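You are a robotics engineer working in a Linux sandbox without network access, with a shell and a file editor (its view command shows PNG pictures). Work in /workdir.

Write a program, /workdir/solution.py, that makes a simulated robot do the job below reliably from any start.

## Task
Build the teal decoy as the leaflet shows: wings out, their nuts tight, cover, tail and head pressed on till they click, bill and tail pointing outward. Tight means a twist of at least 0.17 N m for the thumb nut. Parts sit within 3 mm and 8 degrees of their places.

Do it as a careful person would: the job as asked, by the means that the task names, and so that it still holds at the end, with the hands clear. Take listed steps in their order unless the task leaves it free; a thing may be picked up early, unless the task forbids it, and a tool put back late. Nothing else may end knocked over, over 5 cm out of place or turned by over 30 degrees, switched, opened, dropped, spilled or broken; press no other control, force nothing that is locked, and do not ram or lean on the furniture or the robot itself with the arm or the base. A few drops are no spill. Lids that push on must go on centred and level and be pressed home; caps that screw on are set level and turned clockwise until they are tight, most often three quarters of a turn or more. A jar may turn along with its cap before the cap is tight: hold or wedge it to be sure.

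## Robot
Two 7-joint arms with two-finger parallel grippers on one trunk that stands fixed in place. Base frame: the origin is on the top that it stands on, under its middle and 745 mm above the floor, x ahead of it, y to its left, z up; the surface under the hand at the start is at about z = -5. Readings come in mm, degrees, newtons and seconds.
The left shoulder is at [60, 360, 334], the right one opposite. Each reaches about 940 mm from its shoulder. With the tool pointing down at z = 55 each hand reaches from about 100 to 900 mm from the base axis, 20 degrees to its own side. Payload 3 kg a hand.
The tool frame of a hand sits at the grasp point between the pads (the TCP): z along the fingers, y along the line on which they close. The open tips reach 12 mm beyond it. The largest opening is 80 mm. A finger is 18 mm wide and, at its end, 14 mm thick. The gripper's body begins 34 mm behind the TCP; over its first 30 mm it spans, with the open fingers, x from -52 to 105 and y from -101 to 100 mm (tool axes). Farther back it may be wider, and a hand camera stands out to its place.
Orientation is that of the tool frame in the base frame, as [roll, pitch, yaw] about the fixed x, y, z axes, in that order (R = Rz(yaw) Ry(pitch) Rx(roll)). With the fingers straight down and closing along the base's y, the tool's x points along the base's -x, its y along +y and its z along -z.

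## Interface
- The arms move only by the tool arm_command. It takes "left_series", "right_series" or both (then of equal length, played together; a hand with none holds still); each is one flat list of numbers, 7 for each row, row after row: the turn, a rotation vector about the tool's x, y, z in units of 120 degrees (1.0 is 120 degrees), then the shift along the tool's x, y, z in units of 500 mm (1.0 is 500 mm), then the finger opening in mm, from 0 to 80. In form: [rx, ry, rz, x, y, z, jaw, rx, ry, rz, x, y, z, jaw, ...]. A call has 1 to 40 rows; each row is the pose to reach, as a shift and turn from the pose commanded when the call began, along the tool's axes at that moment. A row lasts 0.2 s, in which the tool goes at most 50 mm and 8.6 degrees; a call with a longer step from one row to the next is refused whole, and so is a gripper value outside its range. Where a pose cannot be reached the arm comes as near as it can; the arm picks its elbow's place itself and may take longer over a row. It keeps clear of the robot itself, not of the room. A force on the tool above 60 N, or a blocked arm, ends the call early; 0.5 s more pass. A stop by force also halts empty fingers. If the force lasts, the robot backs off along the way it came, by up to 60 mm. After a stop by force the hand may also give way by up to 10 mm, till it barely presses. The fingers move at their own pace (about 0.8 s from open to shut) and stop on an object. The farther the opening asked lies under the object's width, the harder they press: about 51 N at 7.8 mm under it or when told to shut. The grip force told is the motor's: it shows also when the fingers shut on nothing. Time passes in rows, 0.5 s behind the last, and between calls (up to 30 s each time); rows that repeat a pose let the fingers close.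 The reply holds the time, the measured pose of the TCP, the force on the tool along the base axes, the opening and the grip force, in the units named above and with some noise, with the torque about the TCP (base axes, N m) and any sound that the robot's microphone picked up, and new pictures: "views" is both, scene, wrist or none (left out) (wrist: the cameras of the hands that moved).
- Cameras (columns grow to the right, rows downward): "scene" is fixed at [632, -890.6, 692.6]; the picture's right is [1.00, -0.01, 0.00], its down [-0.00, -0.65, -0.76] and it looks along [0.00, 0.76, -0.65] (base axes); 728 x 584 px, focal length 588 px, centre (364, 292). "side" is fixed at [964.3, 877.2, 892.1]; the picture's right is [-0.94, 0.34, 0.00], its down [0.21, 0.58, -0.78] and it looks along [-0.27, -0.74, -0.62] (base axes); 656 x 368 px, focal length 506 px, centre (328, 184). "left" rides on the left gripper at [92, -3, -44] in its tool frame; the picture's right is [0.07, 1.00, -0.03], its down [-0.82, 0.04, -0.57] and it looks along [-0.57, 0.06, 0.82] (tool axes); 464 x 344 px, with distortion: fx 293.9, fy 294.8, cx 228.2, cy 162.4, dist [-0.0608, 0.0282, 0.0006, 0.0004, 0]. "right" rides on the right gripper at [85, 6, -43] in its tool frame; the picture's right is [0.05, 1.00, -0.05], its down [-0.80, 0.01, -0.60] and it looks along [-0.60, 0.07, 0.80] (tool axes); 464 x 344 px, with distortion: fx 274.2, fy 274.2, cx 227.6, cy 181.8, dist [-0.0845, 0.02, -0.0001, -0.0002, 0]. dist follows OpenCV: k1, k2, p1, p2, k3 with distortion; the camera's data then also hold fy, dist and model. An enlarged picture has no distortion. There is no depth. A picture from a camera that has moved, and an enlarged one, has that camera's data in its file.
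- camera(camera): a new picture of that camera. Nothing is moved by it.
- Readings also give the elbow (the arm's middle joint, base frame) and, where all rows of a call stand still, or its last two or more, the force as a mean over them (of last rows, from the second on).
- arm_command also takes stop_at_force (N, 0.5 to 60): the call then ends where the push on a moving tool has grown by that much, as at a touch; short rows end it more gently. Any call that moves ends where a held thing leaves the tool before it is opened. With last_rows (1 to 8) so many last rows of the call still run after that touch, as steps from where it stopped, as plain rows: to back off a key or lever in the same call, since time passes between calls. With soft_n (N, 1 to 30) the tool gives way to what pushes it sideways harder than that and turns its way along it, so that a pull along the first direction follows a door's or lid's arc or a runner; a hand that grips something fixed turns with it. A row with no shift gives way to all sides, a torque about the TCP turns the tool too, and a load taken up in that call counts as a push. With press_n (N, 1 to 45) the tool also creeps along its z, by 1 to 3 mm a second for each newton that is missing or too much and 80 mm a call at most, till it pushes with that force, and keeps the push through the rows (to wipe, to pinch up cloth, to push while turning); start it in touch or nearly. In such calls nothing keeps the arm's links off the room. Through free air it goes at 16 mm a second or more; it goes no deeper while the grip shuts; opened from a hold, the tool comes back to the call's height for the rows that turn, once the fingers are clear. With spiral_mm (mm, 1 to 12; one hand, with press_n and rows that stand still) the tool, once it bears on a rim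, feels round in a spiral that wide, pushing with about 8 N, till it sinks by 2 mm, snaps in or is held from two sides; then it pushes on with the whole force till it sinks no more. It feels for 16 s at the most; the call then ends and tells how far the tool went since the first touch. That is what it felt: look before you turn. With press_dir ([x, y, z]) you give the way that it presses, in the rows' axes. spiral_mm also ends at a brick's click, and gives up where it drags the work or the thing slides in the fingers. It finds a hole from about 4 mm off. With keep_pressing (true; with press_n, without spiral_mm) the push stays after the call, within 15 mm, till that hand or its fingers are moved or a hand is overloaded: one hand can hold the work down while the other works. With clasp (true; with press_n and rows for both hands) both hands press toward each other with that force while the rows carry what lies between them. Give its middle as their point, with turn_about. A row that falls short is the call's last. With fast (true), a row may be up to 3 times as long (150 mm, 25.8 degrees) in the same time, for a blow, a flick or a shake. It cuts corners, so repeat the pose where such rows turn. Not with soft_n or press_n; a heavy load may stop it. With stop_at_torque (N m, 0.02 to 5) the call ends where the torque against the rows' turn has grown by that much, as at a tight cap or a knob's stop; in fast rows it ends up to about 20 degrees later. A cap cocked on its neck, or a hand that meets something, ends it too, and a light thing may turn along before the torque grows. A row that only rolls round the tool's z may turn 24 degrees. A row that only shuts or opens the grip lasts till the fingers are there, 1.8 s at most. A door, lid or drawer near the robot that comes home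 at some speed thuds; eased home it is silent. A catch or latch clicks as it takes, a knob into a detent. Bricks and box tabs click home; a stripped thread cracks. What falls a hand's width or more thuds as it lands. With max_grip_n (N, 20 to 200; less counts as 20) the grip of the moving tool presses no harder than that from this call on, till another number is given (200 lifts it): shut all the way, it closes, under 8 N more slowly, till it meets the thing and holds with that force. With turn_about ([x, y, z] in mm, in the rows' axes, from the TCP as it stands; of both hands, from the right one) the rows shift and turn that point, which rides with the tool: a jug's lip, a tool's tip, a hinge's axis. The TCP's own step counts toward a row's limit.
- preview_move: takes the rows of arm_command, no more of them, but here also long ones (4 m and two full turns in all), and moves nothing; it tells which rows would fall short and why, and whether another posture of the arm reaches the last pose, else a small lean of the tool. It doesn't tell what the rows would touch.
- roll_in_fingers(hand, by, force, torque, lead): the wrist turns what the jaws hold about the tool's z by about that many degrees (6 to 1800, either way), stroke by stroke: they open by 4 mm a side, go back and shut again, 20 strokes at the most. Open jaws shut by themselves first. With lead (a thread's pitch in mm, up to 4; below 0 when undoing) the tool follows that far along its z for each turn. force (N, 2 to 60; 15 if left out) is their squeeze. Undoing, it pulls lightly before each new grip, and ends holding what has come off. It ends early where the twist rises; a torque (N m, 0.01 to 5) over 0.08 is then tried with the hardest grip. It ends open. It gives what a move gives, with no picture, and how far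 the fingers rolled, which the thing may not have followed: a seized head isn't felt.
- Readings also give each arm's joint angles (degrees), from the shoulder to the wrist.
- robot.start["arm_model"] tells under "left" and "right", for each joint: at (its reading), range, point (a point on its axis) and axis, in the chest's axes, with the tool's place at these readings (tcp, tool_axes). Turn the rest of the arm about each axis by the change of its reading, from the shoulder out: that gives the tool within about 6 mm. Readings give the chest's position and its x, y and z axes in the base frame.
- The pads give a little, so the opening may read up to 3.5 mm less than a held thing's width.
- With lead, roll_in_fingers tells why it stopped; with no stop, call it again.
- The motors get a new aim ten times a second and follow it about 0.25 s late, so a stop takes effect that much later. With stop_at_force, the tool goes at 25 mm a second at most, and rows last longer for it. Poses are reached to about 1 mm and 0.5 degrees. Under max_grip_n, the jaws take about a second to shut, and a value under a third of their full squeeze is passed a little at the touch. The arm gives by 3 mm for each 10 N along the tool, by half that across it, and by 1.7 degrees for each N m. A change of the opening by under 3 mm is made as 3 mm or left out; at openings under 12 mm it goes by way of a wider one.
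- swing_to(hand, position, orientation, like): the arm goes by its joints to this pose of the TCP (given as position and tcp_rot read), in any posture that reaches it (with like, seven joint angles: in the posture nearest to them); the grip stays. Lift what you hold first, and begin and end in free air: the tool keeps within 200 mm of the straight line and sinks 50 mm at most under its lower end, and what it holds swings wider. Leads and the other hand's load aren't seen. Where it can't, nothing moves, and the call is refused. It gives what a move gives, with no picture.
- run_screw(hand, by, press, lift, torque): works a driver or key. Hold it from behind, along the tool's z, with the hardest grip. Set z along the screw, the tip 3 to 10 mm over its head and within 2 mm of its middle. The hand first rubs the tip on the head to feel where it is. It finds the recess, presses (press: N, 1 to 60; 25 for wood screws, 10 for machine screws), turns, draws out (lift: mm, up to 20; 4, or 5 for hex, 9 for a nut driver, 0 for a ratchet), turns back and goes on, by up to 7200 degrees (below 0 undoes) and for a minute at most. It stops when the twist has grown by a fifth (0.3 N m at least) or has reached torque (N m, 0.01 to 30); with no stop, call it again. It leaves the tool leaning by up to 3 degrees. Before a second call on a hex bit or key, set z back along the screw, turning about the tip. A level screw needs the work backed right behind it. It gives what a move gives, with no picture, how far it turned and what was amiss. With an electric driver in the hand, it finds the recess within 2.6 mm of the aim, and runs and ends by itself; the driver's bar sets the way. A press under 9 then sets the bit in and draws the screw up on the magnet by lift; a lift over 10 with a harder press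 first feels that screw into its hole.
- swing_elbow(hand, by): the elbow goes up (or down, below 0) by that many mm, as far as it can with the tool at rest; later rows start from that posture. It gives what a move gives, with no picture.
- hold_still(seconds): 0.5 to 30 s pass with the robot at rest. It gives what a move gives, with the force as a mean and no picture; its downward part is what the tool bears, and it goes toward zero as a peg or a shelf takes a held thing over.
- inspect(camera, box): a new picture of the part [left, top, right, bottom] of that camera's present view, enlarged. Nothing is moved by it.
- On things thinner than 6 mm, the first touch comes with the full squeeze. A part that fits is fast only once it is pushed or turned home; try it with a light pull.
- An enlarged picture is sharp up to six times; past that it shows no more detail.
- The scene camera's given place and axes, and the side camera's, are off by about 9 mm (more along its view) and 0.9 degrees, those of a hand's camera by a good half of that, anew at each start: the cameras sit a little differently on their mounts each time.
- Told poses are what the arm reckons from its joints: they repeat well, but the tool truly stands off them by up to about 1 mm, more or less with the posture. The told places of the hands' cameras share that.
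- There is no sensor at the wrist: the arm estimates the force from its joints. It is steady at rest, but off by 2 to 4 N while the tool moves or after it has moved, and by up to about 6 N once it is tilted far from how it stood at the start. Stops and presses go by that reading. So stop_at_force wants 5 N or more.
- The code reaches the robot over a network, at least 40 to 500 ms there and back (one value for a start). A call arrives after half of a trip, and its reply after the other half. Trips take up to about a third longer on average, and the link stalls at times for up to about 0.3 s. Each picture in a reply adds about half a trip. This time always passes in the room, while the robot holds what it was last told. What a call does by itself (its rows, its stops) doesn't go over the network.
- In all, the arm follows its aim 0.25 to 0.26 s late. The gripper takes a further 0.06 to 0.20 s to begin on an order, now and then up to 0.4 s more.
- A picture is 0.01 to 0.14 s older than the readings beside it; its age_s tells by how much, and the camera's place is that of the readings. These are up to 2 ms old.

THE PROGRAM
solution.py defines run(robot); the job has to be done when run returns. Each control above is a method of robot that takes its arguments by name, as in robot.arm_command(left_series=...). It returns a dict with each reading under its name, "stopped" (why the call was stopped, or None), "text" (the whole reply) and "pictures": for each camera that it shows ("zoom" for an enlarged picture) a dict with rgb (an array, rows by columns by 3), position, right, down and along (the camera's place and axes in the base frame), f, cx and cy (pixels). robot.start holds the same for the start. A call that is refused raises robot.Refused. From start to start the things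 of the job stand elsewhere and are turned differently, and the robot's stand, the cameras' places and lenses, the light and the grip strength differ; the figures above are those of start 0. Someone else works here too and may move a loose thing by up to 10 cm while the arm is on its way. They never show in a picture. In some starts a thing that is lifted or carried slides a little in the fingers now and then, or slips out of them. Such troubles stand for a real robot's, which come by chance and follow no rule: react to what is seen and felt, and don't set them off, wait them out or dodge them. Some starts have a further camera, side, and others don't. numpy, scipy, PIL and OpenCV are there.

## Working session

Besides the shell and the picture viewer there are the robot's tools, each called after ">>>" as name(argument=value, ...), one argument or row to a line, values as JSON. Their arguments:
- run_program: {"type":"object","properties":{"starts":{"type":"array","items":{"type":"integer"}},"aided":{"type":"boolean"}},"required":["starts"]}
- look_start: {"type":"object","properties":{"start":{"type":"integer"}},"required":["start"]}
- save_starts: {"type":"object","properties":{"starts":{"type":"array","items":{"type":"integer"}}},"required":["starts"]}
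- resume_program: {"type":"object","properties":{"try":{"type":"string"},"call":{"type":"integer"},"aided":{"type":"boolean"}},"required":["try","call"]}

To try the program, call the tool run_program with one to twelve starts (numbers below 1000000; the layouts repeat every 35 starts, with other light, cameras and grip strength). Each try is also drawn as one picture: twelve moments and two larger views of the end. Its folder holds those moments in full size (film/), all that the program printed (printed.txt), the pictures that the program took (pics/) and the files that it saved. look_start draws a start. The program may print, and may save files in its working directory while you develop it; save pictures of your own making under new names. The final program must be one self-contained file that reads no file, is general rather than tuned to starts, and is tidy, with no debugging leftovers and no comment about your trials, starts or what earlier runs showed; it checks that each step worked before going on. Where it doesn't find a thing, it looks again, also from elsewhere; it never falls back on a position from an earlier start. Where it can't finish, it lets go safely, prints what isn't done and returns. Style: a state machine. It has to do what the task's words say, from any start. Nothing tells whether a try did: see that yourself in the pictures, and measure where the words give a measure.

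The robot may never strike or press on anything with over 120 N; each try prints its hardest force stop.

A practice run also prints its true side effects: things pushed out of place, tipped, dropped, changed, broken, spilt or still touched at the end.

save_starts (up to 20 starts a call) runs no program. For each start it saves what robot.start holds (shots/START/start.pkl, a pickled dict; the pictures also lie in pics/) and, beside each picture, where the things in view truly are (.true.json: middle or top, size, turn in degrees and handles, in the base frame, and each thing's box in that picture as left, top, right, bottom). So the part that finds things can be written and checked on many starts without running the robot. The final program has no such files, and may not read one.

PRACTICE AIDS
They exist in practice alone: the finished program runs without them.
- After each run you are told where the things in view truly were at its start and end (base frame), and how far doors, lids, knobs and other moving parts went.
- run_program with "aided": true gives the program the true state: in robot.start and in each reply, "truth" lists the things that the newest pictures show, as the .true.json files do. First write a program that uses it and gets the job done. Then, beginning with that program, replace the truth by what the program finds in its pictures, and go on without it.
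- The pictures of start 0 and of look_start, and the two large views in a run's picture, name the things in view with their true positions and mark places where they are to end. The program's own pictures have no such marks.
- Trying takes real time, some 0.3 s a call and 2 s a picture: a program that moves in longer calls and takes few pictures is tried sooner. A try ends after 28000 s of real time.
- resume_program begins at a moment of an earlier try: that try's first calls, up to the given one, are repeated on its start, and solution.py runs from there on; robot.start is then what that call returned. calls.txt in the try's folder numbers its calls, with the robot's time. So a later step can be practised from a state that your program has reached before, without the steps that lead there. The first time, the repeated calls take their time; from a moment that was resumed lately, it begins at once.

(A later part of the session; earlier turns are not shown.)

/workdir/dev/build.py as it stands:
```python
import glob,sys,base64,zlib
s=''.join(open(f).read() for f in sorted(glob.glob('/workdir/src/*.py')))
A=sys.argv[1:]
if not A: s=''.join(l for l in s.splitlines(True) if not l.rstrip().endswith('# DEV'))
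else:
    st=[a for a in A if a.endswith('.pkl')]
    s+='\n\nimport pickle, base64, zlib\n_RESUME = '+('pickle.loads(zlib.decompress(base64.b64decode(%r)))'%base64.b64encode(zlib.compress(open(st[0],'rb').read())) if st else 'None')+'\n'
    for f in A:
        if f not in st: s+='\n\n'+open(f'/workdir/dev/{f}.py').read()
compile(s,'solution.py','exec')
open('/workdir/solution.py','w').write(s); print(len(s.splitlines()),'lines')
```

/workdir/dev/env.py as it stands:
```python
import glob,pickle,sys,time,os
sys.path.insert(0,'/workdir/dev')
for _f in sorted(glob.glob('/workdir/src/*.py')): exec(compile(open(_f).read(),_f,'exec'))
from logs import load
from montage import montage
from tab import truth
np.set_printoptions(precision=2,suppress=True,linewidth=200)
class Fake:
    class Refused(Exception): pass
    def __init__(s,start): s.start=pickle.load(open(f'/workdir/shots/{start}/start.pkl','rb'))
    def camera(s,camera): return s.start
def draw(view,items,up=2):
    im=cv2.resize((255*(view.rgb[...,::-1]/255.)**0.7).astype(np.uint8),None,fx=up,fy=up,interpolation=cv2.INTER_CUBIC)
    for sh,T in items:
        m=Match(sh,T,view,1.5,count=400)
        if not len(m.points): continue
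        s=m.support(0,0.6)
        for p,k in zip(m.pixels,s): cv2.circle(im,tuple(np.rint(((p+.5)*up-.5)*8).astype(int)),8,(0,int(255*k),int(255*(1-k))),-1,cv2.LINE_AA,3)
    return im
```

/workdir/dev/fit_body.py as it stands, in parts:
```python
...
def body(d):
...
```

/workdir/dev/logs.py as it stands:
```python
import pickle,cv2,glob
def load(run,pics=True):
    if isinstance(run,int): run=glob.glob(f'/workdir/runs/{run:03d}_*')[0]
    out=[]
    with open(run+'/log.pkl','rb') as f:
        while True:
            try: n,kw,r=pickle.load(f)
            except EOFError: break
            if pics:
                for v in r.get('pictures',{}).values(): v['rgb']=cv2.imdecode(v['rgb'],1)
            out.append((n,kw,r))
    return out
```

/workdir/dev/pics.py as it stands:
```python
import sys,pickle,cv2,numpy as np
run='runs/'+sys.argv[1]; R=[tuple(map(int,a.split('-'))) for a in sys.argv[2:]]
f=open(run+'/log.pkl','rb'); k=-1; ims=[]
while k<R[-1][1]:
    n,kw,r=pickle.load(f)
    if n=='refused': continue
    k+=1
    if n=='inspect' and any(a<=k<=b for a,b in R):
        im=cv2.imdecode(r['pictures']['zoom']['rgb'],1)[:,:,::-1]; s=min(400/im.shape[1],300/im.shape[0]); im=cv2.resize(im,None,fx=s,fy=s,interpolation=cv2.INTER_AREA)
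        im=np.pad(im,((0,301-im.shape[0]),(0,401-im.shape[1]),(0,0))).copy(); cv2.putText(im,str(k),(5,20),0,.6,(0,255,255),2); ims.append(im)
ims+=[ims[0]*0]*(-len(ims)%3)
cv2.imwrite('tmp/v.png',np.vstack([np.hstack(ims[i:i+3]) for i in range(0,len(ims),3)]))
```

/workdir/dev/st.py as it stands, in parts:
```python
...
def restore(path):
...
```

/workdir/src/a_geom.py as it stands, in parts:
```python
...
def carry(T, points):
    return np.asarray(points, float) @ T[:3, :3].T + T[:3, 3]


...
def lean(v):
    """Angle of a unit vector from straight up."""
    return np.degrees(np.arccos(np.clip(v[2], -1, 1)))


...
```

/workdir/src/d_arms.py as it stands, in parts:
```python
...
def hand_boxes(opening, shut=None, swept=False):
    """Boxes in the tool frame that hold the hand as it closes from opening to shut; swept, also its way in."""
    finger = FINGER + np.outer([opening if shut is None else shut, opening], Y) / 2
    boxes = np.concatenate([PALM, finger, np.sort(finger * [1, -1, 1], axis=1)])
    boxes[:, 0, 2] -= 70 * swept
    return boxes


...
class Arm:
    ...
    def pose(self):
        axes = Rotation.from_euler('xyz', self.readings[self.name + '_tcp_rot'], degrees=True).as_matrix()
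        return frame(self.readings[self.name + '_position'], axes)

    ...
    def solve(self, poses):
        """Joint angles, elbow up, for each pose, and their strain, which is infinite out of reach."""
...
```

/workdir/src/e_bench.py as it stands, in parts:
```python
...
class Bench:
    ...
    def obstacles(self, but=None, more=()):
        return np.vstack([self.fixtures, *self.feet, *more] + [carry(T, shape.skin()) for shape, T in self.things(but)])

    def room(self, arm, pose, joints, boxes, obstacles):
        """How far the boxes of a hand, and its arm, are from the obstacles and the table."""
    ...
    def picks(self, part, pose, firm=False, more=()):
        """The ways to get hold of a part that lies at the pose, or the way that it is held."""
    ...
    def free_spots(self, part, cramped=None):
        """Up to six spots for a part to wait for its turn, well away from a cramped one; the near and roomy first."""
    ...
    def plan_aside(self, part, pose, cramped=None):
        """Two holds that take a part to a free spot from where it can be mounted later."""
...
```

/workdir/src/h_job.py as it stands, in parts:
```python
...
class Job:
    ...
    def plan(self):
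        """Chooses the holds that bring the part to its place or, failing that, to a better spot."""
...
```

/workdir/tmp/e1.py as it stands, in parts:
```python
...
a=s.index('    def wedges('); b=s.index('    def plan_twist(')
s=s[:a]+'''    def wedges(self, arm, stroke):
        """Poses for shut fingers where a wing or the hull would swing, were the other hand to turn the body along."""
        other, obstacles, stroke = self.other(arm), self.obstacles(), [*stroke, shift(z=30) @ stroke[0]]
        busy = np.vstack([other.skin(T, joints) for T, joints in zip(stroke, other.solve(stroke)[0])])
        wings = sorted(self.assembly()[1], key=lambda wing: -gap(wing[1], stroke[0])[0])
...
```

>>> resume_program(
  try="032_start229",
  call=543,
)

```text
start 229: the program ran to its end; ended at 2258 s after 235 calls; force stops 0; side effects: none; picture: runs/035_start229/film.png
truly, at the start (base frame, mm): teal decoy body middle [653.0, 22.0, 44.0], turned -155.0 degrees; decoy battery pack middle [691.0, 245.0, 35.0], turned 84.0 degrees; wing motor middle [594.0, 418.0, 18.0], turned -135.0 degrees; remote receiver middle [642.0, 233.0, 24.0], turned 137.0 degrees; decoy wing middle [586.0, -343.0, 13.0], turned 8.0 degrees; decoy wing middle [562.0, -215.0, 15.0], turned -83.0 degrees; back cover middle [571.0, 278.0, 18.0], turned -132.0 degrees; thumb nut middle [687.0, -351.0, 2.0], turned 22.0 degrees; thumb nut middle [687.0, -267.0, 15.0], turned -107.0 degrees; decoy tail middle [459.0, 282.0, 22.0], turned -161.0 degrees; decoy head middle [460.0, 182.0, 24.0], turned 105.0 degrees; wing board middle [599.0, -250.0, 5.0], turned 103.0 degrees; orange parts board middle [552.0, 287.0, 1.0], turned 105.0 degrees; decoy leaflet middle [194.0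, -38.0, 127.0], turned 88.0 degrees
truly, at the end (base frame, mm): teal decoy body middle [507.0, -60.0, 44.0], turned -157.0 degrees; decoy wing middle [553.0, -168.0, 75.0], turned -157.0 degrees; decoy wing middle [461.0, 49.0, 75.0], turned -157.0 degrees; back cover middle [506.0, -60.0, 72.0], turned -157.0 degrees; thumb nut middle [532.0, -97.0, 89.0], turned 15.0 degrees; thumb nut middle [497.0, -16.0, 89.0], turned -123.0 degrees; decoy tail middle [403.0, -104.0, 75.0], turned -157.0 degrees; decoy head middle [604.0, -18.0, 92.0], turned -157.0 degrees; orange t-shirt middle [458.0, 677.0, 22.0], its own corners (two of the hem, then the upper outer ends) [[519.0, 556.0, -4.0], [463.0, 777.0, -4.0], [367.0, 661.0, -1.0], [425.0, 596.0, -4.0]], the middle of its top edge [378.0, 692.0, 8.0], 18% lying open; orange parts board middle [552.0, 287.0, 1.0], turned 105.0 degrees; wing board middle [599.0, -250.0, 5.0], turned 103.0 degrees
troubles 0 | In place, but not found to be fast: cover | real 818 cpu 24 MB 214
```

```bash
cd /workdir && grep -v "   press\|body merit\|roll_in" runs/035_start229/out.txt | cut -c1-200 | head -70; grep "   press" runs/035_start229/out.txt | head -10
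```

```text
SURVEY   #545 t=0
CHOOSE   #545 t=0
EXAMINE left nut  #545 t=0
   examined 0.75 [624.74 151.34   2.86] 0.2
PLAN left nut  #549 t=1482
DRAG left nut  #549 t=1482
   drag left [-129.9   -75.      0.      0.     -0.     59.69] 3.3308002374978116
   took 50.5 51.3 [-2.2  1.7  0. ] [0.4  0.29]
RECOVER cover  #557 t=1514
   body anew [0.45 0.26 0.45 0.26 0.25 0.45 0.45 0.25] [ 0.76 -0.34  0.03  0.   -0.01  0.02]
CHECK cover  #565 t=1539
   check 0.66 [ 0.13  0.19 -0.54  0.75  0.14 -0.57]
PRESS cover  #570 t=1559
      [573 arm_command] stopped in row 13 (right hand): the force on the tool changed by as much as was asked; the commanded pose now lies on the row's line, as far along as the tool got
   top at -0.6
CHECK cover  #584 t=1586
   check 0.59 [ 0.2  -0.18 -0.33 -0.25  0.7  -0.65]
PRESS cover  #588 t=1595
      [592 arm_command] stopped in row 14 (right hand): the force on the tool changed by as much as was asked; the commanded pose now lies on the row's line, as far along as the tool got
   top at -0.1
CHECK cover  #604 t=1625
   check 0.58 [ 0.16 -0.14 -0.39 -0.19  0.72 -0.61]
PRESS cover  #608 t=1634
      [610 arm_command] stopped in row 14 (right hand): the force on the tool changed by as much as was asked; the commanded pose now lies on the row's line, as far along as the tool got
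   top at -0.6
CHECK cover  #623 t=1659
   check 0.57 [ 0.39 -0.15 -0.31 -0.22  1.03 -0.71]
PRESS cover  #627 t=1669
      [629 arm_command] stopped in row 14 (right hand): the force on the tool changed by as much as was asked; the commanded pose now lies on the row's line, as far along as the tool got
   top at -0.4
CHECK cover  #641 t=1693
   check 0.57 [ 0.32 -0.24 -0.42 -0.29  1.   -0.71]
CHOOSE cover  #645 t=1702
EXAMINE left nut  #645 t=1702
   examined 0.77 [624.75 151.29   2.66] 0.1
PLAN left nut  #651 t=1722
   plan False [('left', 0.7, 7.0, 0), ('left', 0.8, 5.9, 0)]
PICK left nut  #651 t=1722
   last look 0.78 [-0.07  0.06  0.17  0.04  0.   -0.11]
   took 23.5 24.7 [-0.6 -0.8 -0.9] [0.68 0.36]
   lifted [-1.3  2.4  2.1]
ALIGN left nut  #658 t=1736
   held merit - 0.69 [ 0.28 -0.74 -0.11 -0.07  0.24 -0.02]
SEAT left nut  #663 t=1745
      [664 arm_command] stopped in row 18 (left hand): the force on the tool changed by as much as was asked; the commanded pose now lies on the row's line, as far along as the tool got
   short 6.3 [-0.8  0.9  1.3] [ 0.37 -0.27  6.35]
SCREW left nut  #665 t=1755
   turns 4.3 [-1.33  1.33  4.85]
   turns 2.3 [0.87 3.63 2.95]
   turns 0.3 [0.77 2.83 0.15]
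CHECK left nut  #672 t=1924
   check 0.75 [0.19 0.03 0.51 0.45 0.18 0.37]
TIGHTEN left nut  #676 t=1933
   wedged True [  35.45 -214.15  -22.44] 0
CHECK left nut  #702 t=2051
   check 0.72 [-0.38  0.31 -0.23  0.2   0.49 -0.81]
CHOOSE left nut  #708 t=2067
EXAMINE tail  #708 t=2067
   examined 0.79 [459.28 281.9   22.69] 0.1
PLAN tail  #712 t=2077
   plan False [('left', 0.9, 6.4, 0), ('left', 1.0, 4.2, 0)]
PICK tail  #712 t=2077
   last look 0.75 [ 0.38 -0.02 -0.19 -0.02  0.12 -0.27]
   took 30.8 31.5 [-1.   0.2  0.2] [0.68 0.22]
   lifted [-0.7  1.  -2.2]
ALIGN tail  #718 t=2089
   held merit - 0.65 [-0.01 -0.1   0.03  0.15 -0.04  0.09]
SEAT tail  #723 t=2102
      [724 arm_command] stopped in row 21 (left hand): the force on the tool changed by as much as was asked; the commanded pose now lies on the row's line, as far along as the tool got
   short 1.3 [ 1.  -0.4  0.9] [ 0.08 -0.39  1.26]
   press [-0.3 -0.8  5.4] [ 0.87 -0.14 -0.73]
   press [ 0.6 -0.1  9.3] [ 0.77 -0.14 -0.73]
   press [-1.  -3.4 16.5] [ 0.87 -0.14 -0.73]
   press [ 0.5 -2.3 20.2] [ 0.77 -0.14 -0.73]
   press [ 1.3 -1.6 24.2] [ 0.77 -0.04 -0.73]
   press [ 1.4 -1.3 30.4] [ 0.77 -0.04 -0.83]
   press [-0.2 -2.6 35.5] [ 0.77 -0.04 -0.83]
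   press [ 0.9 -2.  39.3] [ 0.77 -0.04 -0.83]
   press [-0.6 -3.  44.5] [ 0.67 -0.04 -0.83]
   press [-0.1 -2.7 50.4] [ 0.67 -0.04 -0.93]
```

```bash
cd /workdir && rm -rf tmp/src_036 && cp -r src tmp/src_036 && python3 dev/build.py && awk 'length>120' solution.py && python3 dev/build.py logwrap; df -h /workdir | tail -1
```

```text
2125 lines
2199 lines
/dev/vda        252G  9.3G   72G  12% /
```

>>> run_program(
  starts=[230,231,232,233,234,235,236,237],
)

```text
start 230: the program ran to its end; ended at 844 s after 359 calls; force stops 0; side effects: none; picture: runs/036_start230/film.png
truly, at the start (base frame, mm): teal decoy body middle [627.0, 53.0, 39.0], turned 95.0 degrees; decoy battery pack middle [628.0, 327.0, 31.0], turned 179.0 degrees; wing motor middle [580.0, 450.0, 25.0], turned 132.0 degrees; remote receiver middle [575.0, 258.0, 20.0], turned 143.0 degrees; decoy wing middle [527.0, -234.0, 8.0], turned -74.0 degrees; decoy wing middle [680.0, -153.0, 2.0], turned -71.0 degrees; back cover middle [530.0, 367.0, 14.0], turned -99.0 degrees; thumb nut middle [640.0, -277.0, 9.0], turned 164.0 degrees; thumb nut middle [536.0, -163.0, 9.0], turned -125.0 degrees; decoy tail middle [427.0, 435.0, 18.0], turned 18.0 degrees; decoy head middle [427.0, 256.0, 12.0], turned -49.0 degrees; orange parts board middle [526.0, 358.0, -4.0], turned 87.0 degrees; wing board middle [567.0, -196.0, -2.0], turned 84.0 degrees; orange t-shirt middle [446.0, 711.0, 18.0], its own corners (two of the hem, then the upper outer ends) [[506.0, 590.0, -8.0], [450.0, 811.0, -9.0], [354.0, 695.0, -6.0], [412.0, 630.0, -9.0]], the middle of its top edge [365.0, 727.0, 3.0], 18% lying open
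truly, at the end (base frame, mm): teal decoy body middle [627.0, 53.0, 39.0], turned 96.0 degrees; decoy battery pack middle [630.0, 25.0, 44.0], turned 95.0 degrees; wing motor middle [626.0, 62.0, 50.0], turned 96.0 degrees; remote receiver middle [592.0, 226.0, -3.0], turned 178.0 degrees; decoy wing middle [527.0, -234.0, 8.0], turned -74.0 degrees; decoy wing middle [680.0, -153.0, 2.0], turned -71.0 degrees; back cover middle [530.0, 367.0, 14.0], turned -99.0 degrees; thumb nut middle [640.0, -277.0, 9.0], turned 164.0 degrees; thumb nut middle [536.0, -163.0, 9.0], turned -125.0 degrees; decoy tail middle [427.0, 435.0, 18.0], turned 18.0 degrees; decoy head middle [427.0, 256.0, 12.0], turned -49.0 degrees; orange t-shirt middle [446.0, 711.0, 18.0], its own corners (two of the hem, then the upper outer ends) [[506.0, 590.0, -8.0], [450.0, 811.0, -9.0], [354.0, 695.0, -6.0], [412.0, 630.0, -9.0]], the middle of its top edge [365.0, 727.0, 3.0], 18% lying open; orange parts board middle [526.0, 358.0, -4.0], turned 87.0 degrees
troubles 6 | Not done: receiver, cover, right wing, left wing, right nut, left nut, tail, head | real 830 cpu 204 MB 374

start 231: the program ran to its end; ended at 1612 s after 503 calls; force stops 0; side effects: none; picture: runs/036_start231/film.png
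truly, at the start (base frame, mm): teal decoy body middle [659.0, 60.0, 39.0], turned 91.0 degrees; decoy battery pack middle [664.0, 436.0, 31.0], turned -86.0 degrees; wing motor middle [693.0, 340.0, 26.0], turned 0.0 degrees; remote receiver middle [736.0, 405.0, 9.0], turned -172.0 degrees; decoy wing middle [540.0, -294.0, 11.0], turned -172.0 degrees; decoy wing middle [460.0, -180.0, 11.0], turned -91.0 degrees; back cover middle [573.0, 332.0, 15.0], turned -176.0 degrees; thumb nut middle [555.0, -91.0, 11.0], turned 63.0 degrees; thumb nut middle [622.0, -165.0, 11.0], turned 112.0 degrees; decoy tail middle [477.0, 409.0, 19.0], turned 132.0 degrees; decoy head middle [493.0, 322.0, 22.0], turned 115.0 degrees; wing board middle [531.0, -210.0, 1.0], turned 122.0 degrees; orange parts board middle [576.0, 352.0, -2.0], turned 95.0 degrees; decoy leaflet middle [203.0, -37.0, 124.0], turned 94.0 degrees
truly, at the end (base frame, mm): teal decoy body middle [659.0, 49.0, 39.0], turned 77.0 degrees; decoy battery pack middle [653.0, 23.0, 44.0], turned -103.0 degrees; wing motor middle [661.0, 57.0, 49.0], turned -103.0 degrees; remote receiver middle [667.0, 85.0, 54.0], turned 77.0 degrees; decoy wing middle [549.0, 75.0, 68.0], turned 77.0 degrees; decoy wing middle [769.0, 22.0, 68.0], turned 76.0 degrees; back cover middle [659.0, 50.0, 66.0], turned -103.0 degrees; thumb nut middle [698.0, 32.0, 82.0], turned -100.0 degrees; thumb nut middle [616.0, 51.0, 82.0], turned -145.0 degrees; decoy tail middle [683.0, 155.0, 69.0], turned 77.0 degrees; decoy head middle [635.0, -50.0, 86.0], turned 77.0 degrees; orange t-shirt middle [554.0, 736.0, 19.0], its own corners (two of the hem, then the upper outer ends) [[598.0, 608.0, -7.0], [571.0, 835.0, -7.0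], [461.0, 731.0, -5.0], [510.0, 659.0, -7.0]], the middle of its top edge [476.0, 762.0, 4.0], 18% lying open; orange parts board middle [576.0, 352.0, -2.0], turned 96.0 degrees; wing board middle [531.0, -210.0, 1.0], turned 122.0 degrees
troubles 2 | The decoy is built. | real 1550 cpu 108 MB 376

start 232: the program ran to its end; ended at 1533 s after 466 calls; force stops 0; side effects: none; picture: runs/036_start232/film.png
truly, at the start (base frame, mm): teal decoy body middle [555.0, 21.0, 43.0], turned -168.0 degrees; decoy battery pack middle [634.0, 384.0, 34.0], turned 13.0 degrees; wing motor middle [668.0, 482.0, 11.0], turned -68.0 degrees; remote receiver middle [549.0, 461.0, 23.0], turned -123.0 degrees; decoy wing middle [546.0, -301.0, 14.0], turned 105.0 degrees; decoy wing middle [561.0, -188.0, 14.0], turned -121.0 degrees; back cover middle [542.0, 379.0, 17.0], turned -50.0 degrees; thumb nut middle [696.0, -280.0, 14.0], turned 88.0 degrees; thumb nut middle [687.0, -166.0, 14.0], turned 159.0 degrees; decoy tail middle [381.0, 406.0, 21.0], turned 65.0 degrees; decoy head middle [529.0, 201.0, 13.0], turned -153.0 degrees; wing board middle [590.0, -220.0, 4.0], turned 91.0 degrees; orange parts board middle [509.0, 376.0, 0.0], turned 111.0 degrees; decoy leaflet middle [167.0, -3.0, 127.0], turned 93.0 degrees
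truly, at the end (base frame, mm): teal decoy body middle [555.0, 20.0, 43.0], turned -170.0 degrees; decoy battery pack middle [582.0, 24.0, 48.0], turned -170.0 degrees; wing motor middle [547.0, 19.0, 53.0], turned -170.0 degrees; remote receiver middle [518.0, 13.0, 58.0], turned 9.0 degrees; decoy wing middle [573.0, -94.0, 73.0], turned -171.0 degrees; decoy wing middle [536.0, 133.0, 73.0], turned -171.0 degrees; back cover middle [554.0, 20.0, 70.0], turned -170.0 degrees; thumb nut middle [555.0, 64.0, 87.0], turned 119.0 degrees; thumb nut middle [570.0, -22.0, 87.0], turned 83.0 degrees; decoy tail middle [446.0, 2.0, 73.0], turned -171.0 degrees; decoy head middle [657.0, 37.0, 90.0], turned -170.0 degrees; orange t-shirt middle [431.0, 727.0, 22.0], its own corners (two of the hem, then the upper outer ends) [[489.0, 605.0, -4.0], [437.0, 827.0, -4.0], [339.0, 712.0, -2.0], [396.0, 646.0, -5.0]], the middle of its top edge [351.0, 744.0, 7.0], 18% lying open; orange parts board middle [509.0, 376.0, 0.0], turned 111.0 degrees
truly, parts that move: brown card box inner wall turns from 90 (shut) to 0 (open) degrees: -0 at the start, -0 to -0 on the way, -0 at the end
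troubles 0 | The decoy is built. | real 1414 cpu 79 MB 384

start 233: the program ran to its end; ended at 1690 s after 460 calls; force stops 0; side effects: none; picture: runs/036_start233/film.png
truly, at the start (base frame, mm): teal decoy body middle [569.0, 6.0, 39.0], turned 168.0 degrees; decoy battery pack middle [640.0, 182.0, 31.0], turned -51.0 degrees; wing motor middle [707.0, 411.0, 5.0], turned -67.0 degrees; remote receiver middle [661.0, 379.0, 21.0], turned 61.0 degrees; decoy wing middle [519.0, -285.0, 11.0], turned 101.0 degrees; decoy wing middle [544.0, -180.0, 10.0], turned -111.0 degrees; back cover middle [550.0, 274.0, 15.0], turned 145.0 degrees; thumb nut middle [670.0, -336.0, 11.0], turned -51.0 degrees; thumb nut middle [633.0, -362.0, -1.0], turned 101.0 degrees; decoy tail middle [548.0, 368.0, 19.0], turned -37.0 degrees; decoy head middle [543.0, 183.0, 11.0], turned -143.0 degrees; orange parts board middle [598.0, 296.0, -2.0], turned 73.0 degrees; wing board middle [554.0, -247.0, 1.0], turned 89.0 degrees; decoy leaflet middle [196.0, 13.0, 125.0], turned 93.0 degrees
truly, at the end (base frame, mm): teal decoy body middle [570.0, 0.0, 39.0], turned 163.0 degrees; decoy battery pack middle [595.0, -8.0, 44.0], turned -17.0 degrees; wing motor middle [562.0, 2.0, 49.0], turned 163.0 degrees; remote receiver middle [535.0, 10.0, 54.0], turned 163.0 degrees; decoy wing middle [537.0, -107.0, 68.0], turned 162.0 degrees; decoy wing middle [604.0, 106.0, 68.0], turned 162.0 degrees; back cover middle [569.0, 0.0, 65.0], turned 163.0 degrees; thumb nut middle [590.0, 38.0, 82.0], turned 58.0 degrees; thumb nut middle [565.0, -43.0, 82.0], turned -173.0 degrees; decoy tail middle [468.0, 32.0, 69.0], turned 162.0 degrees; decoy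 head middle [666.0, -30.0, 85.0], turned 163.0 degrees; orange t-shirt middle [568.0, 687.0, 20.0], its own corners (two of the hem, then the upper outer ends) [[607.0, 557.0, -6.0], [590.0, 785.0, -6.0], [476.0, 686.0, -4.0], [521.0, 612.0, -7.0]], the middle of its top edge [492.0, 716.0, 5.0], 18% lying open; orange parts board middle [598.0, 296.0, -2.0], turned 73.0 degrees; wing board middle [554.0, -247.0, 1.0], turned 89.0 degrees
troubles 0 | The decoy is built. | real 1567 cpu 94 MB 369

start 234: the program ran to its end; ended at 1904 s after 574 calls; force stops 0; side effects: none; picture: runs/036_start234/film.png
truly, at the start (base frame, mm): teal decoy body middle [602.0, -12.0, 44.0], turned 172.0 degrees; decoy battery pack middle [651.0, 367.0, 36.0], turned -179.0 degrees; wing motor middle [697.0, 230.0, 30.0], turned 112.0 degrees; remote receiver middle [726.0, 275.0, 25.0], turned 112.0 degrees; decoy wing middle [715.0, -377.0, 10.0], turned -53.0 degrees; decoy wing middle [555.0, -262.0, 17.0], turned -168.0 degrees; back cover middle [612.0, 307.0, 20.0], turned 74.0 degrees; thumb nut middle [570.0, -377.0, 17.0], turned 161.0 degrees; thumb nut middle [719.0, -205.0, 4.0], turned 72.0 degrees; decoy tail middle [493.0, 313.0, 23.0], turned 45.0 degrees; decoy head middle [532.0, 217.0, 39.0], turned -88.0 degrees; wing board middle [587.0, -289.0, 7.0], turned 99.0 degrees; orange parts board middle [603.0, 286.0, 3.0], turned 97.0 degrees; decoy leaflet middle [211.0, -25.0, 130.0], turned 85.0 degrees
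truly, at the end (base frame, mm): teal decoy body middle [603.0, -10.0, 44.0], turned 170.0 degrees; decoy battery pack middle [628.0, -14.0, 49.0], turned 170.0 degrees; wing motor middle [594.0, -8.0, 54.0], turned -9.0 degrees; remote receiver middle [567.0, -4.0, 59.0], turned 170.0 degrees; decoy wing middle [584.0, -120.0, 73.0], turned 170.0 degrees; decoy wing middle [622.0, 101.0, 73.0], turned 170.0 degrees; back cover middle [602.0, -9.0, 70.0], turned 170.0 degrees; thumb nut middle [603.0, -52.0, 87.0], turned 37.0 degrees; thumb nut middle [617.0, 31.0, 87.0], turned -27.0 degrees; decoy tail middle [497.0, 9.0, 74.0], turned 170.0 degrees; decoy head middle [702.0, -26.0, 90.0], turned 171.0 degrees; orange t-shirt middle [548.0, 641.0, 25.0], its own corners (two of the hem, then the upper outer ends) [[593.0, 514.0, -1.0], [565.0, 740.0, -1.0], [455.0, 636.0, 1.0], [504.0, 564.0, -2.0]], the middle of its top edge [470.0, 667.0, 10.0], 18% lying open; wing board middle [597.0, -286.0, 7.0], turned 99.0 degrees; orange parts board middle [603.0, 286.0, 3.0], turned 97.0 degrees
troubles 2 | The decoy is built. | real 1746 cpu 136 MB 374

start 235: the program ran to its end; ended at 1554 s after 459 calls; force stops 0; side effects: none; picture: runs/036_start235/film.png
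truly, at the start (base frame, mm): teal decoy body middle [529.0, 39.0, 47.0], turned -172.0 degrees; decoy battery pack middle [677.0, 352.0, 26.0], turned 169.0 degrees; wing motor middle [590.0, 195.0, 32.0], turned -109.0 degrees; remote receiver middle [604.0, 224.0, 27.0], turned 67.0 degrees; decoy wing middle [531.0, -330.0, 18.0], turned 144.0 degrees; decoy wing middle [496.0, -178.0, 18.0], turned -107.0 degrees; back cover middle [537.0, 274.0, 21.0], turned -107.0 degrees; thumb nut middle [735.0, -245.0, 5.0], turned 57.0 degrees; thumb nut middle [625.0, -287.0, 18.0], turned -50.0 degrees; decoy tail middle [424.0, 306.0, 25.0], turned 178.0 degrees; decoy head middle [513.0, 156.0, 16.0], turned 179.0 degrees; orange parts board middle [524.0, 285.0, 3.0], turned 92.0 degrees; wing board middle [553.0, -235.0, 7.0], turned 102.0 degrees
truly, at the end (base frame, mm): teal decoy body middle [528.0, 37.0, 47.0], turned -179.0 degrees; decoy battery pack middle [556.0, 37.0, 52.0], turned -179.0 degrees; wing motor middle [519.0, 37.0, 58.0], turned -179.0 degrees; remote receiver middle [489.0, 37.0, 63.0], turned 0.0 degrees; decoy wing middle [529.0, -82.0, 78.0], turned -180.0 degrees; decoy wing middle [527.0, 156.0, 78.0], turned -180.0 degrees; back cover middle [527.0, 37.0, 75.0], turned 1.0 degrees; thumb nut middle [536.0, 82.0, 93.0], turned 98.0 degrees; thumb nut middle [537.0, -8.0, 93.0], turned 89.0 degrees; decoy tail middle [414.0, 36.0, 79.0], turned -179.0 degrees; decoy head middle [635.0, 38.0, 96.0], turned -180.0 degrees; orange t-shirt middle [464.0, 665.0, 25.0], its own corners (two of the hem, then the upper outer ends) [[518.0, 541.0, -1.0], [474.0, 764.0, -1.0], [372.0, 654.0, 1.0], [426.0, 585.0, -2.0]], the middle of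 its top edge [385.0, 685.0, 10.0], 18% lying open; orange parts board middle [524.0, 285.0, 3.0], turned 92.0 degrees; wing board middle [553.0, -235.0, 7.0], turned 102.0 degrees
troubles 0 | The decoy is built. | real 1482 cpu 84 MB 382

start 236: the program ran to its end; ended at 1773 s after 528 calls; force stops 0; side effects: none; picture: runs/036_start236/film.png
truly, at the start (base frame, mm): teal decoy body middle [525.0, 86.0, 42.0], turned 98.0 degrees; decoy battery pack middle [764.0, 358.0, 10.0], turned -57.0 degrees; wing motor middle [590.0, 481.0, 29.0], turned 132.0 degrees; remote receiver middle [654.0, 307.0, 24.0], turned -145.0 degrees; decoy wing middle [554.0, -329.0, 6.0], turned 167.0 degrees; decoy wing middle [482.0, -136.0, 11.0], turned -98.0 degrees; back cover middle [585.0, 372.0, 18.0], turned -29.0 degrees; thumb nut middle [724.0, -94.0, 2.0], turned 180.0 degrees; thumb nut middle [687.0, -276.0, 14.0], turned -57.0 degrees; decoy tail middle [473.0, 417.0, 22.0], turned 37.0 degrees; decoy head middle [476.0, 273.0, 14.0], turned -95.0 degrees; wing board middle [577.0, -194.0, 4.0], turned 92.0 degrees; orange parts board middle [575.0, 388.0, 1.0], turned 90.0 degrees
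truly, at the end (base frame, mm): teal decoy body middle [525.0, 83.0, 42.0], turned 93.0 degrees; decoy battery pack middle [527.0, 57.0, 47.0], turned 92.0 degrees; wing motor middle [525.0, 91.0, 52.0], turned 93.0 degrees; remote receiver middle [524.0, 119.0, 57.0], turned 93.0 degrees; decoy wing middle [414.0, 79.0, 71.0], turned 92.0 degrees; decoy wing middle [636.0, 88.0, 71.0], turned 93.0 degrees; back cover middle [525.0, 84.0, 68.0], turned -87.0 degrees; thumb nut middle [483.0, 73.0, 84.0], turned -131.0 degrees; thumb nut middle [567.0, 77.0, 84.0], turned -45.0 degrees; decoy tail middle [520.0, 190.0, 72.0], turned 92.0 degrees; decoy head middle [529.0, -17.0, 88.0], turned 92.0 degrees; orange parts board middle [575.0, 388.0, 1.0], turned 90.0 degrees; orange t-shirt middle [498.0, 760.0, 23.0], its own corners (two of the hem, then the upper outer ends) [[552.0, 636.0, -3.0], [507.0, 859.0, -4.0], [406.0, 748.0, -1.0], [460.0, 680.0, -4.0]], the middle of its top edge [419.0, 779.0, 8.0], 18% lying open
troubles 2 | The decoy is built. | real 1637 cpu 131 MB 418

start 237: the program ran to its end; ended at 1662 s after 537 calls; force stops 0; side effects: none; picture: runs/036_start237/film.png
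truly, at the start (base frame, mm): teal decoy body middle [627.0, -7.0, 39.0], turned 13.0 degrees; decoy battery pack middle [700.0, 143.0, 5.0], turned 172.0 degrees; wing motor middle [717.0, 250.0, 25.0], turned -163.0 degrees; remote receiver middle [668.0, 342.0, 20.0], turned -22.0 degrees; decoy wing middle [574.0, -424.0, 2.0], turned -162.0 degrees; decoy wing middle [507.0, -206.0, 8.0], turned -45.0 degrees; back cover middle [586.0, 298.0, 15.0], turned 139.0 degrees; thumb nut middle [682.0, -183.0, 10.0], turned 30.0 degrees; thumb nut middle [700.0, -377.0, -2.0], turned -37.0 degrees; decoy tail middle [497.0, 320.0, 18.0], turned -133.0 degrees; decoy head middle [579.0, 148.0, 9.0], turned 68.0 degrees; wing board middle [577.0, -284.0, 0.0], turned 101.0 degrees; orange parts board middle [581.0, 292.0, -3.0], turned 86.0 degrees
truly, at the end (base frame, mm): teal decoy body middle [624.0, -11.0, 39.0], turned 11.0 degrees; decoy battery pack middle [598.0, -16.0, 44.0], turned -169.0 degrees; wing motor middle [633.0, -9.0, 49.0], turned 11.0 degrees; remote receiver middle [661.0, -3.0, 54.0], turned -169.0 degrees; decoy wing middle [602.0, 102.0, 69.0], turned 11.0 degrees; decoy wing middle [646.0, -123.0, 69.0], turned 11.0 degrees; back cover middle [625.0, -10.0, 66.0], turned -169.0 degrees; thumb nut middle [625.0, -54.0, 83.0], turned 49.0 degrees; thumb nut middle [608.0, 30.0, 83.0], turned -119.0 degrees; decoy tail middle [732.0, 11.0, 69.0], turned 11.0 degrees; decoy head middle [523.0, -30.0, 86.0], turned 11.0 degrees; orange t-shirt middle [511.0, 661.0, 18.0], its own corners (two of the hem, then the upper outer ends) [[564.0, 536.0, -7.0], [522.0, 760.0, -8.0], [419.0, 650.0, -5.0], [473.0, 581.0, -8.0]], the middle of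 its top edge [432.0, 681.0, 4.0], 18% lying open; orange parts board middle [581.0, 292.0, -3.0], turned 86.0 degrees; wing board middle [577.0, -284.0, 0.0], turned 101.0 degrees
troubles 1 | The decoy is built. | real 1548 cpu 98 MB 371
```

```bash
cd /workdir && python3 dev/sum.py 036 | cut -c1-200; sed -n '/EXAMINE receiver/,$p' runs/036_start230/out.txt | grep -v "   found" | cut -c1-200 | head -60
```

```text
== 036_start230
  cal 0.69 found 0.53 exam 0.78 last 0.80 body 0.58 held 0.75 check 0.77 | handovers 0 asides 0 shoves 5 doubtful 0 presses 0 screws 0
   ALIGN receiver  #123 t=298 -> the receiver slipped out of the left hand
   SHOVE receiver  #167 t=382 -> there is no way to handle the receiver
   SHOVE receiver  #214 t=493 -> there is no way to handle the receiver
   SHOVE receiver  #261 t=600 -> there is no way to handle the receiver
   SHOVE receiver  #308 t=709 -> there is no way to handle the receiver
   SHOVE receiver  #356 t=820 -> there is no way to handle the receiver
== 036_start231
  cal 0.67 found 0.50 exam 0.69 last 0.05 body 0.12 held 0.55 check 0.62 | handovers 1 asides 1 shoves 0 doubtful 0 presses 1 screws 2
   CHECK right nut  #291 t=913 -> the body is not where it was
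   PICK tail  #374 t=1318 -> the tail is not where it was
   tighten  right nut  #257 t=759 wedged True rose ['45.0', '45.0', '45.0', '45.0', '45.0', '45.0', '45.0', '45.0', '45.0', '29.0', '45.0', '45.0', '24.0'] body turned -0.9
   tighten  left nut  #338 t=1177 wedged True rose ['45.0', '45.0', '45.0', '45.0', '45.0', '45.0', '45.0', '2.0', '10.0'] body turned -0.8
== 036_start232
  cal 0.66 found 0.53 exam 0.67 last 0.59 body 0.50 held 0.64 check 0.57 | handovers 2 asides 3 shoves 0 doubtful 0 presses 0 screws 2
   tighten  right nut  #297 t=886 wedged True rose ['45.0', '45.0', '45.0', '45.0', '45.0', '45.0', '45.0', '29.0', '10.0'] body turned -1.0
   tighten  left nut  #355 t=1199 wedged True rose ['45.0', '45.0', '45.0', '45.0', '10.0', '15.0'] body turned -0.6
== 036_start233
  cal 0.66 found 0.52 exam 0.68 last 0.67 body 0.52 held 0.61 check 0.63 | handovers 2 asides 2 shoves 0 doubtful 0 presses 0 screws 2
   tighten  right nut  #293 t=983 wedged True rose ['45.0', '45.0', '45.0', '45.0', '45.0', '45.0', '45.0', '45.0', '29.0', '10.0'] body turned -0.8
   tighten  left nut  #353 t=1345 wedged True rose ['45.0', '45.0', '45.0', '45.0', '45.0', '45.0', '20.0', '10.0'] body turned 1.1
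== 036_start234
  cal 0.67 found 0.56 exam 0.70 last 0.06 body 0.34 held 0.63 check 0.66 | handovers 0 asides 1 shoves 1 doubtful 1 presses 1 screws 2
   PICK motor  #95 t=249 -> the motor is not where it was
   PICK left wing  #311 t=785 -> the left wing is stuck
   tighten  right nut  #387 t=1142 wedged True rose ['45.0', '45.0', '45.0', '45.0', '45.0', '45.0', '45.0', '45.0', '45.0', '45.0', '8.0', '33.0'] body turned 0.0
   tighten  left nut  #466 t=1530 wedged True rose ['45.0', '45.0', '45.0', '45.0', '45.0', '45.0', '45.0', '28.0', '45.0', '45.0', '45.0'] body turned -1.5
   tighten  left nut  #500 t=1682 wedged True rose ['1.0', '2.0'] body turned 0.3
== 036_start235
  cal 0.64 found 0.53 exam 0.72 last 0.66 body 0.48 held 0.63 check 0.53 | handovers 2 asides 2 shoves 0 doubtful 0 presses 1 screws 2
   tighten  right nut  #274 t=854 wedged True rose ['45.0', '45.0', '45.0', '45.0', '45.0', '28.0', '45.0', '13.0'] body turned 0.7
   tighten  left nut  #340 t=1206 wedged True rose ['45.0', '45.0', '45.0', '45.0', '45.0', '45.0', '45.0', '11.0', '2.0'] body turned -0.8
== 036_start236
  cal 0.68 found 0.20 exam 0.69 last 0.67 body 0.49 held 0.61 check 0.58 | handovers 2 asides 1 shoves 0 doubtful 0 presses 1 screws 2
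   SET_ASIDE head  #403 t=1491 -> the head slipped out of the right hand
   CHOOSE head  #444 t=1561 -> the head is not found
   tighten  right nut  #264 t=849 wedged True rose ['45.0', '45.0', '45.0', '45.0', '45.0', '45.0', '45.0', '45.0', '45.0', '2.0', '10.0'] body turned -3.8
   tighten  left nut  #332 t=1255 wedged True rose ['45.0', '45.0', '45.0', '45.0', '45.0', '45.0', '19.0', '8.0'] body turned -2.0
== 036_start237
  cal 0.72 found 0.58 exam 0.75 last 0.68 body 0.49 held 0.64 check 0.60 | handovers 2 asides 3 shoves 0 doubtful 0 presses 1 screws 2
   PICK left wing  #262 t=664 -> the left wing slipped out of the right hand
   tighten  right nut  #376 t=1049 wedged True rose ['45.0', '45.0', '45.0', '45.0', '45.0', '34.0', '10.0'] body turned -0.5
   tighten  left nut  #434 t=1378 wedged True rose ['45.0', '45.0', '45.0', '45.0', '34.0', '7.0'] body turned -1.1
EXAMINE receiver  #113 t=278
   examined 0.85 [574.82 258.55  21.25] 0.0
PLAN receiver  #117 t=288
   plan False [('left', 0.3, 29.6, 0), ('left', 0.8, 4.9, 0)]
PICK receiver  #117 t=288
   last look 0.84 [ 0.18  0.11 -0.19  0.03  0.04  0.05]
   took 24.6 25.5 [-0.1  1.5 -1.5] [0.33 0.15]
   lifted [-2.  -1.2  1. ]
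ALIGN receiver  #123 t=298
      [124 arm_command] heard: thud | stopped in row 4 (left hand): the held thing left the tool; the commanded pose is now the measured one
Trouble: the receiver slipped out of the left hand
RECOVER receiver  #124 t=300
   body anew [0.53 0.31 0.53 0.31 0.53 0.31 0.53 0.31] [-0.3  -0.57 -0.07 -0.   -0.   -0.13]
SEARCH receiver  #132 t=322
CHOOSE receiver  #163 t=354
EXAMINE receiver  #163 t=354
   examined 0.79 [591.91 226.5   -2.01] 90.3
PLAN receiver  #167 t=382
DRAG receiver  #167 t=382
SHOVE receiver  #167 t=382
Trouble: there is no way to handle the receiver
RECOVER receiver  #167 t=382
   body anew [0.51 0.3  0.51 0.3  0.51 0.3  0.31 0.3 ] [ 0.09  0.26  0.1  -0.01 -0.    0.01]
SEARCH receiver  #176 t=422
CHOOSE receiver  #210 t=463
EXAMINE receiver  #210 t=463
   examined 0.79 [591.85 226.44  -2.05] 90.3
PLAN receiver  #214 t=493
DRAG receiver  #214 t=493
SHOVE receiver  #214 t=493
Trouble: there is no way to handle the receiver
RECOVER receiver  #214 t=493
   body anew [0.51 0.3  0.51 0.3  0.51 0.3  0.31 0.23] [ 0.06 -0.    0.11 -0.07  0.06 -0.05]
SEARCH receiver  #223 t=532
CHOOSE receiver  #257 t=573
EXAMINE receiver  #257 t=573
   examined 0.80 [591.78 226.47  -1.96] 90.3
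PLAN receiver  #261 t=600
DRAG receiver  #261 t=600
SHOVE receiver  #261 t=600
Trouble: there is no way to handle the receiver
RECOVER receiver  #261 t=600
   body anew [0.52 0.3  0.52 0.3  0.52 0.3  0.31 0.31] [-0.03 -0.23 -0.11  0.    0.    0.09]
SEARCH receiver  #270 t=638
CHOOSE receiver  #304 t=681
EXAMINE receiver  #304 t=681
   examined 0.79 [591.82 226.52  -2.07] 90.3
PLAN receiver  #308 t=709
DRAG receiver  #308 t=709
SHOVE receiver  #308 t=709
Trouble: there is no way to handle the receiver
RECOVER receiver  #308 t=709
   body anew [0.52 0.31 0.52 0.31 0.52 0.3  0.31 0.27] [-0.07  0.05  0.03 -0.   -0.    0.01]
SEARCH receiver  #317 t=744
CHOOSE receiver  #352 t=792
EXAMINE receiver  #352 t=792
   examined 0.79 [591.84 226.47  -2.04] 90.3
PLAN receiver  #356 t=820
DRAG receiver  #356 t=820
SHOVE receiver  #356 t=820
```

```bash
cd /workdir && python3 dev/pics.py 036_start230 164-167; ls runs/036_start230/state*; cat src/f_find.py | sed -n 128,186p
```

```text
runs/036_start230/state_113.pkl
runs/036_start230/state_163.pkl
runs/036_start230/state_210.pkl
runs/036_start230/state_257.pkl
runs/036_start230/state_304.pkl
runs/036_start230/state_352.pkl
runs/036_start230/state_66.pkl
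runs/036_start230/state_90.pkl
        overlap = taken.sum() / (len(taken) + 1)
        return np.exp(-0.1 * miss ** 2 - 2 * overlap ** 2) * min(1, 0.4 + 3 * np.concatenate(tinged).mean())

    def find(self, part, ups, levels, things, allowed):
        """The pose of a part that the views bear out best, and how well; where edges fail, its colour leads."""
        def best_in(cells):
            fits = [fit_part(part, guess, showing(self.views, carry(guess, part.shape.corners)), things, count=110)
                    for guess in self.guesses(part.shape, ups, levels, cells)]
            return best([(None, 0.0)] + [(T, merit * self.likeness(part, T, things)) for T, merit in fits])

        found = best_in(allowed)
        return found if found[1] > 0.52 else best([found, *map(best_in, self.blots(part, allowed))])

    def ground(self, things, sites):
        """Points on the boards, and spots among the things and sites, each with the radius that is bare and level."""
        places, votes = cell_places(self.table + BOARD), np.zeros(CELLS[::-1])
        for view in self.views:
            pixels = view.project(places)
            red, blue = cv2.split(read(self.hues[view], pixels))
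            votes += view.holds(pixels) * np.where((red > 0.15) & (blue < -0.2) & (red - blue > 0.45), 2, -1)
        orange = cv2.morphologyEx((votes > 0) & ~cv2.dilate(footprint(things), disc(8)), cv2.MORPH_OPEN, disc(10))
        covered = cv2.dilate(footprint(things[1:]), disc(24))
        boards = np.zeros_like(orange)
        count, labels = cv2.connectedComponents(cv2.dilate(orange, disc(12)) | covered)
        for label in range(1, count):
            cells = cv2.findNonZero(orange * (labels == label))
            if cells is not None and max(cv2.minAreaRect(cells)[1]) * CELL < 340:
                cv2.fillConvexPoly(boards, cv2.boxPoints(cv2.minAreaRect(cells)).astype(np.int32), 1)
        boards = cv2.dilate(boards | orange, disc(4))
        edges = np.where(boards, *(self.layer(4 * round(z / 4)).max(0) for z in (self.table + BOARD + 4, self.table)))
        bare = ((edges < 45) | covered) & (votes != 0) & (cv2.morphologyEx(boards, cv2.MORPH_GRADIENT, disc(6)) == 0)
        among = np.array([carry(T, shape.middle)[:2] for shape, T in things] + sites)
        inside = cv2.fillConvexPoly(np.zeros_like(orange), cv2.convexHull(np.int32((among - CORNER) / CELL)), 1)
        places[boards == 0, 2] = self.table
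        spots = np.dstack([places, CELL * cv2.distanceTransform(bare, cv2.DIST_L2, 3)])
        return places[::2, ::2][boards[::2, ::2] > 0] - 1.5 * Z, spots[::8, ::8][inside[::8, ::8] > 0]


def cell_places(z):
    return np.dstack([*(CORNER[:, None, None] + CELL * np.indices(CELLS[::-1])[::-1]), np.full(CELLS[::-1], z)])


def disc(radius):
    return cv2.getStructuringElement(cv2.MORPH_ELLIPSE, (2 * int(radius / CELL) + 1,) * 2)


def around(points, radius):
    """The cells within the radius of any of the points."""
    return footprint([(Shape([lathe([(radius, 0), (radius, 1)])]), frame(point)) for point in points])


def footprint(things):
    """The cells that the things stand over."""
    covered = np.zeros(CELLS[::-1], np.uint8)
    for shape, T in things:
        for solid in shape.solids:
            cells = np.rint((carry(T, solid.rings.reshape(-1, 3))[:, :2] - CORNER) / CELL)
            cv2.fillConvexPoly(covered, cv2.convexHull(cells.astype(np.int32)), 1)
    return covered
```

View /workdir/tmp/v.png

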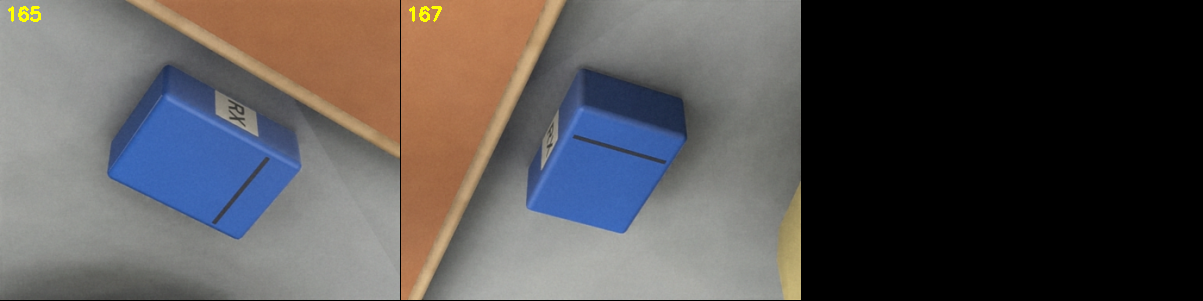

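```bash
cd /workdir && cat > dev/t53.py <<'EOF'
from st import *
job,b,L=restore('runs/036_start230/state_163.pkl')
p=b.parts[2]; print(b.table,b.body[:3,3],carry(p.pose,p.shape.middle),p.pose.round(2), carry(p.pose,p.shape.corners)[:,2].min())
T=p.pose.copy(); T[:3,3]+=np.array([591.91,226.5,-2.01])-carry(T,p.shape.middle)
ob=b.obstacles(p.shape); a=b.arms[0]
for g in p.grasps:
    P=T@g.pose
    if lean(-P[:3,2])<20:
        q,s=a.solve([P]); print('%.1f'%g.width,g.firm,'%.0f'%lean(-P[:3,2]),P[:3,3].round(1),s,'%.2f'%b.room(a,P,q[0],hand_boxes(g.width+6,g.width,swept=True),ob))
print(len(b.picks(p,T)), b.plan(p,T,2) is not None, b.plan_aside(p,T) is not None, b.free_spots(p))
EOF
python3 dev/t53.py
```

```text
-9.226451870325093 [627.12  54.58  55.99] [592.11 226.19  -1.5 ] [[  0.01  -0.06   1.   574.46]
 [  0.13  -0.99  -0.06 227.28]
 [  0.99   0.13   0.    -1.54]
 [  0.     0.     0.     1.  ]] -9.770374069699889
25.5 False 16 [608.3 226.3   4.7] [0.8] -3.57
25.5 False 16 [608.3 226.3   4.7] [0.3] -3.57
25.5 False 7 [606.5 226.5   5. ] [0.95] -1.47
25.5 False 7 [606.5 226.5   5. ] [0.38] -1.47
25.5 False 17 [604.7 226.6   4.7] [0.97] -3.60
25.5 False 17 [604.7 226.6   4.7] [0.73] -3.60
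25.5 False 16 [593.8 227.2   4.7] [0.81] -3.60
25.5 False 16 [593.8 227.2   4.7] [0.3] -3.60
25.5 False 7 [591.9 227.4   4.9] [0.99] -1.50
25.5 False 7 [591.9 227.4   4.9] [0.39] -1.50
25.5 False 17 [590.1 227.5   4.7] [1.] -3.64
25.5 False 17 [590.1 227.5   4.7] [0.8] -3.64
25.5 False 16 [585.3 227.8   4.7] [0.82] -3.63
25.5 False 16 [585.3 227.8   4.7] [0.3] -3.63
25.5 False 7 [583.5 227.9   4.9] [1.01] -1.52
25.5 False 7 [583.5 227.9   4.9] [0.4] -1.52
25.5 False 17 [581.7 228.    4.7] [1.02] -3.66
25.5 False 17 [581.7 228.    4.7] [0.84] -3.66
35.4 False 7 [591.9 227.4   4.9] [0.39] 0.00
35.4 False 7 [591.9 227.4   4.9] [0.74] 0.00
35.4 False 8 [591.8 225.6   4.9] [0.36] 0.00
35.4 False 8 [591.8 225.6   4.9] [inf] 0.00
0 False False [array([436.  ,  92.  ,  -9.23]), array([436.  ,  12.  ,  -9.23]), array([628.  , 284.  ,   2.77]), array([468.  , -52.  ,  -9.23]), array([500.  , 172.  ,  -9.23]), array([372.  , 140.  ,  -9.23])]
```

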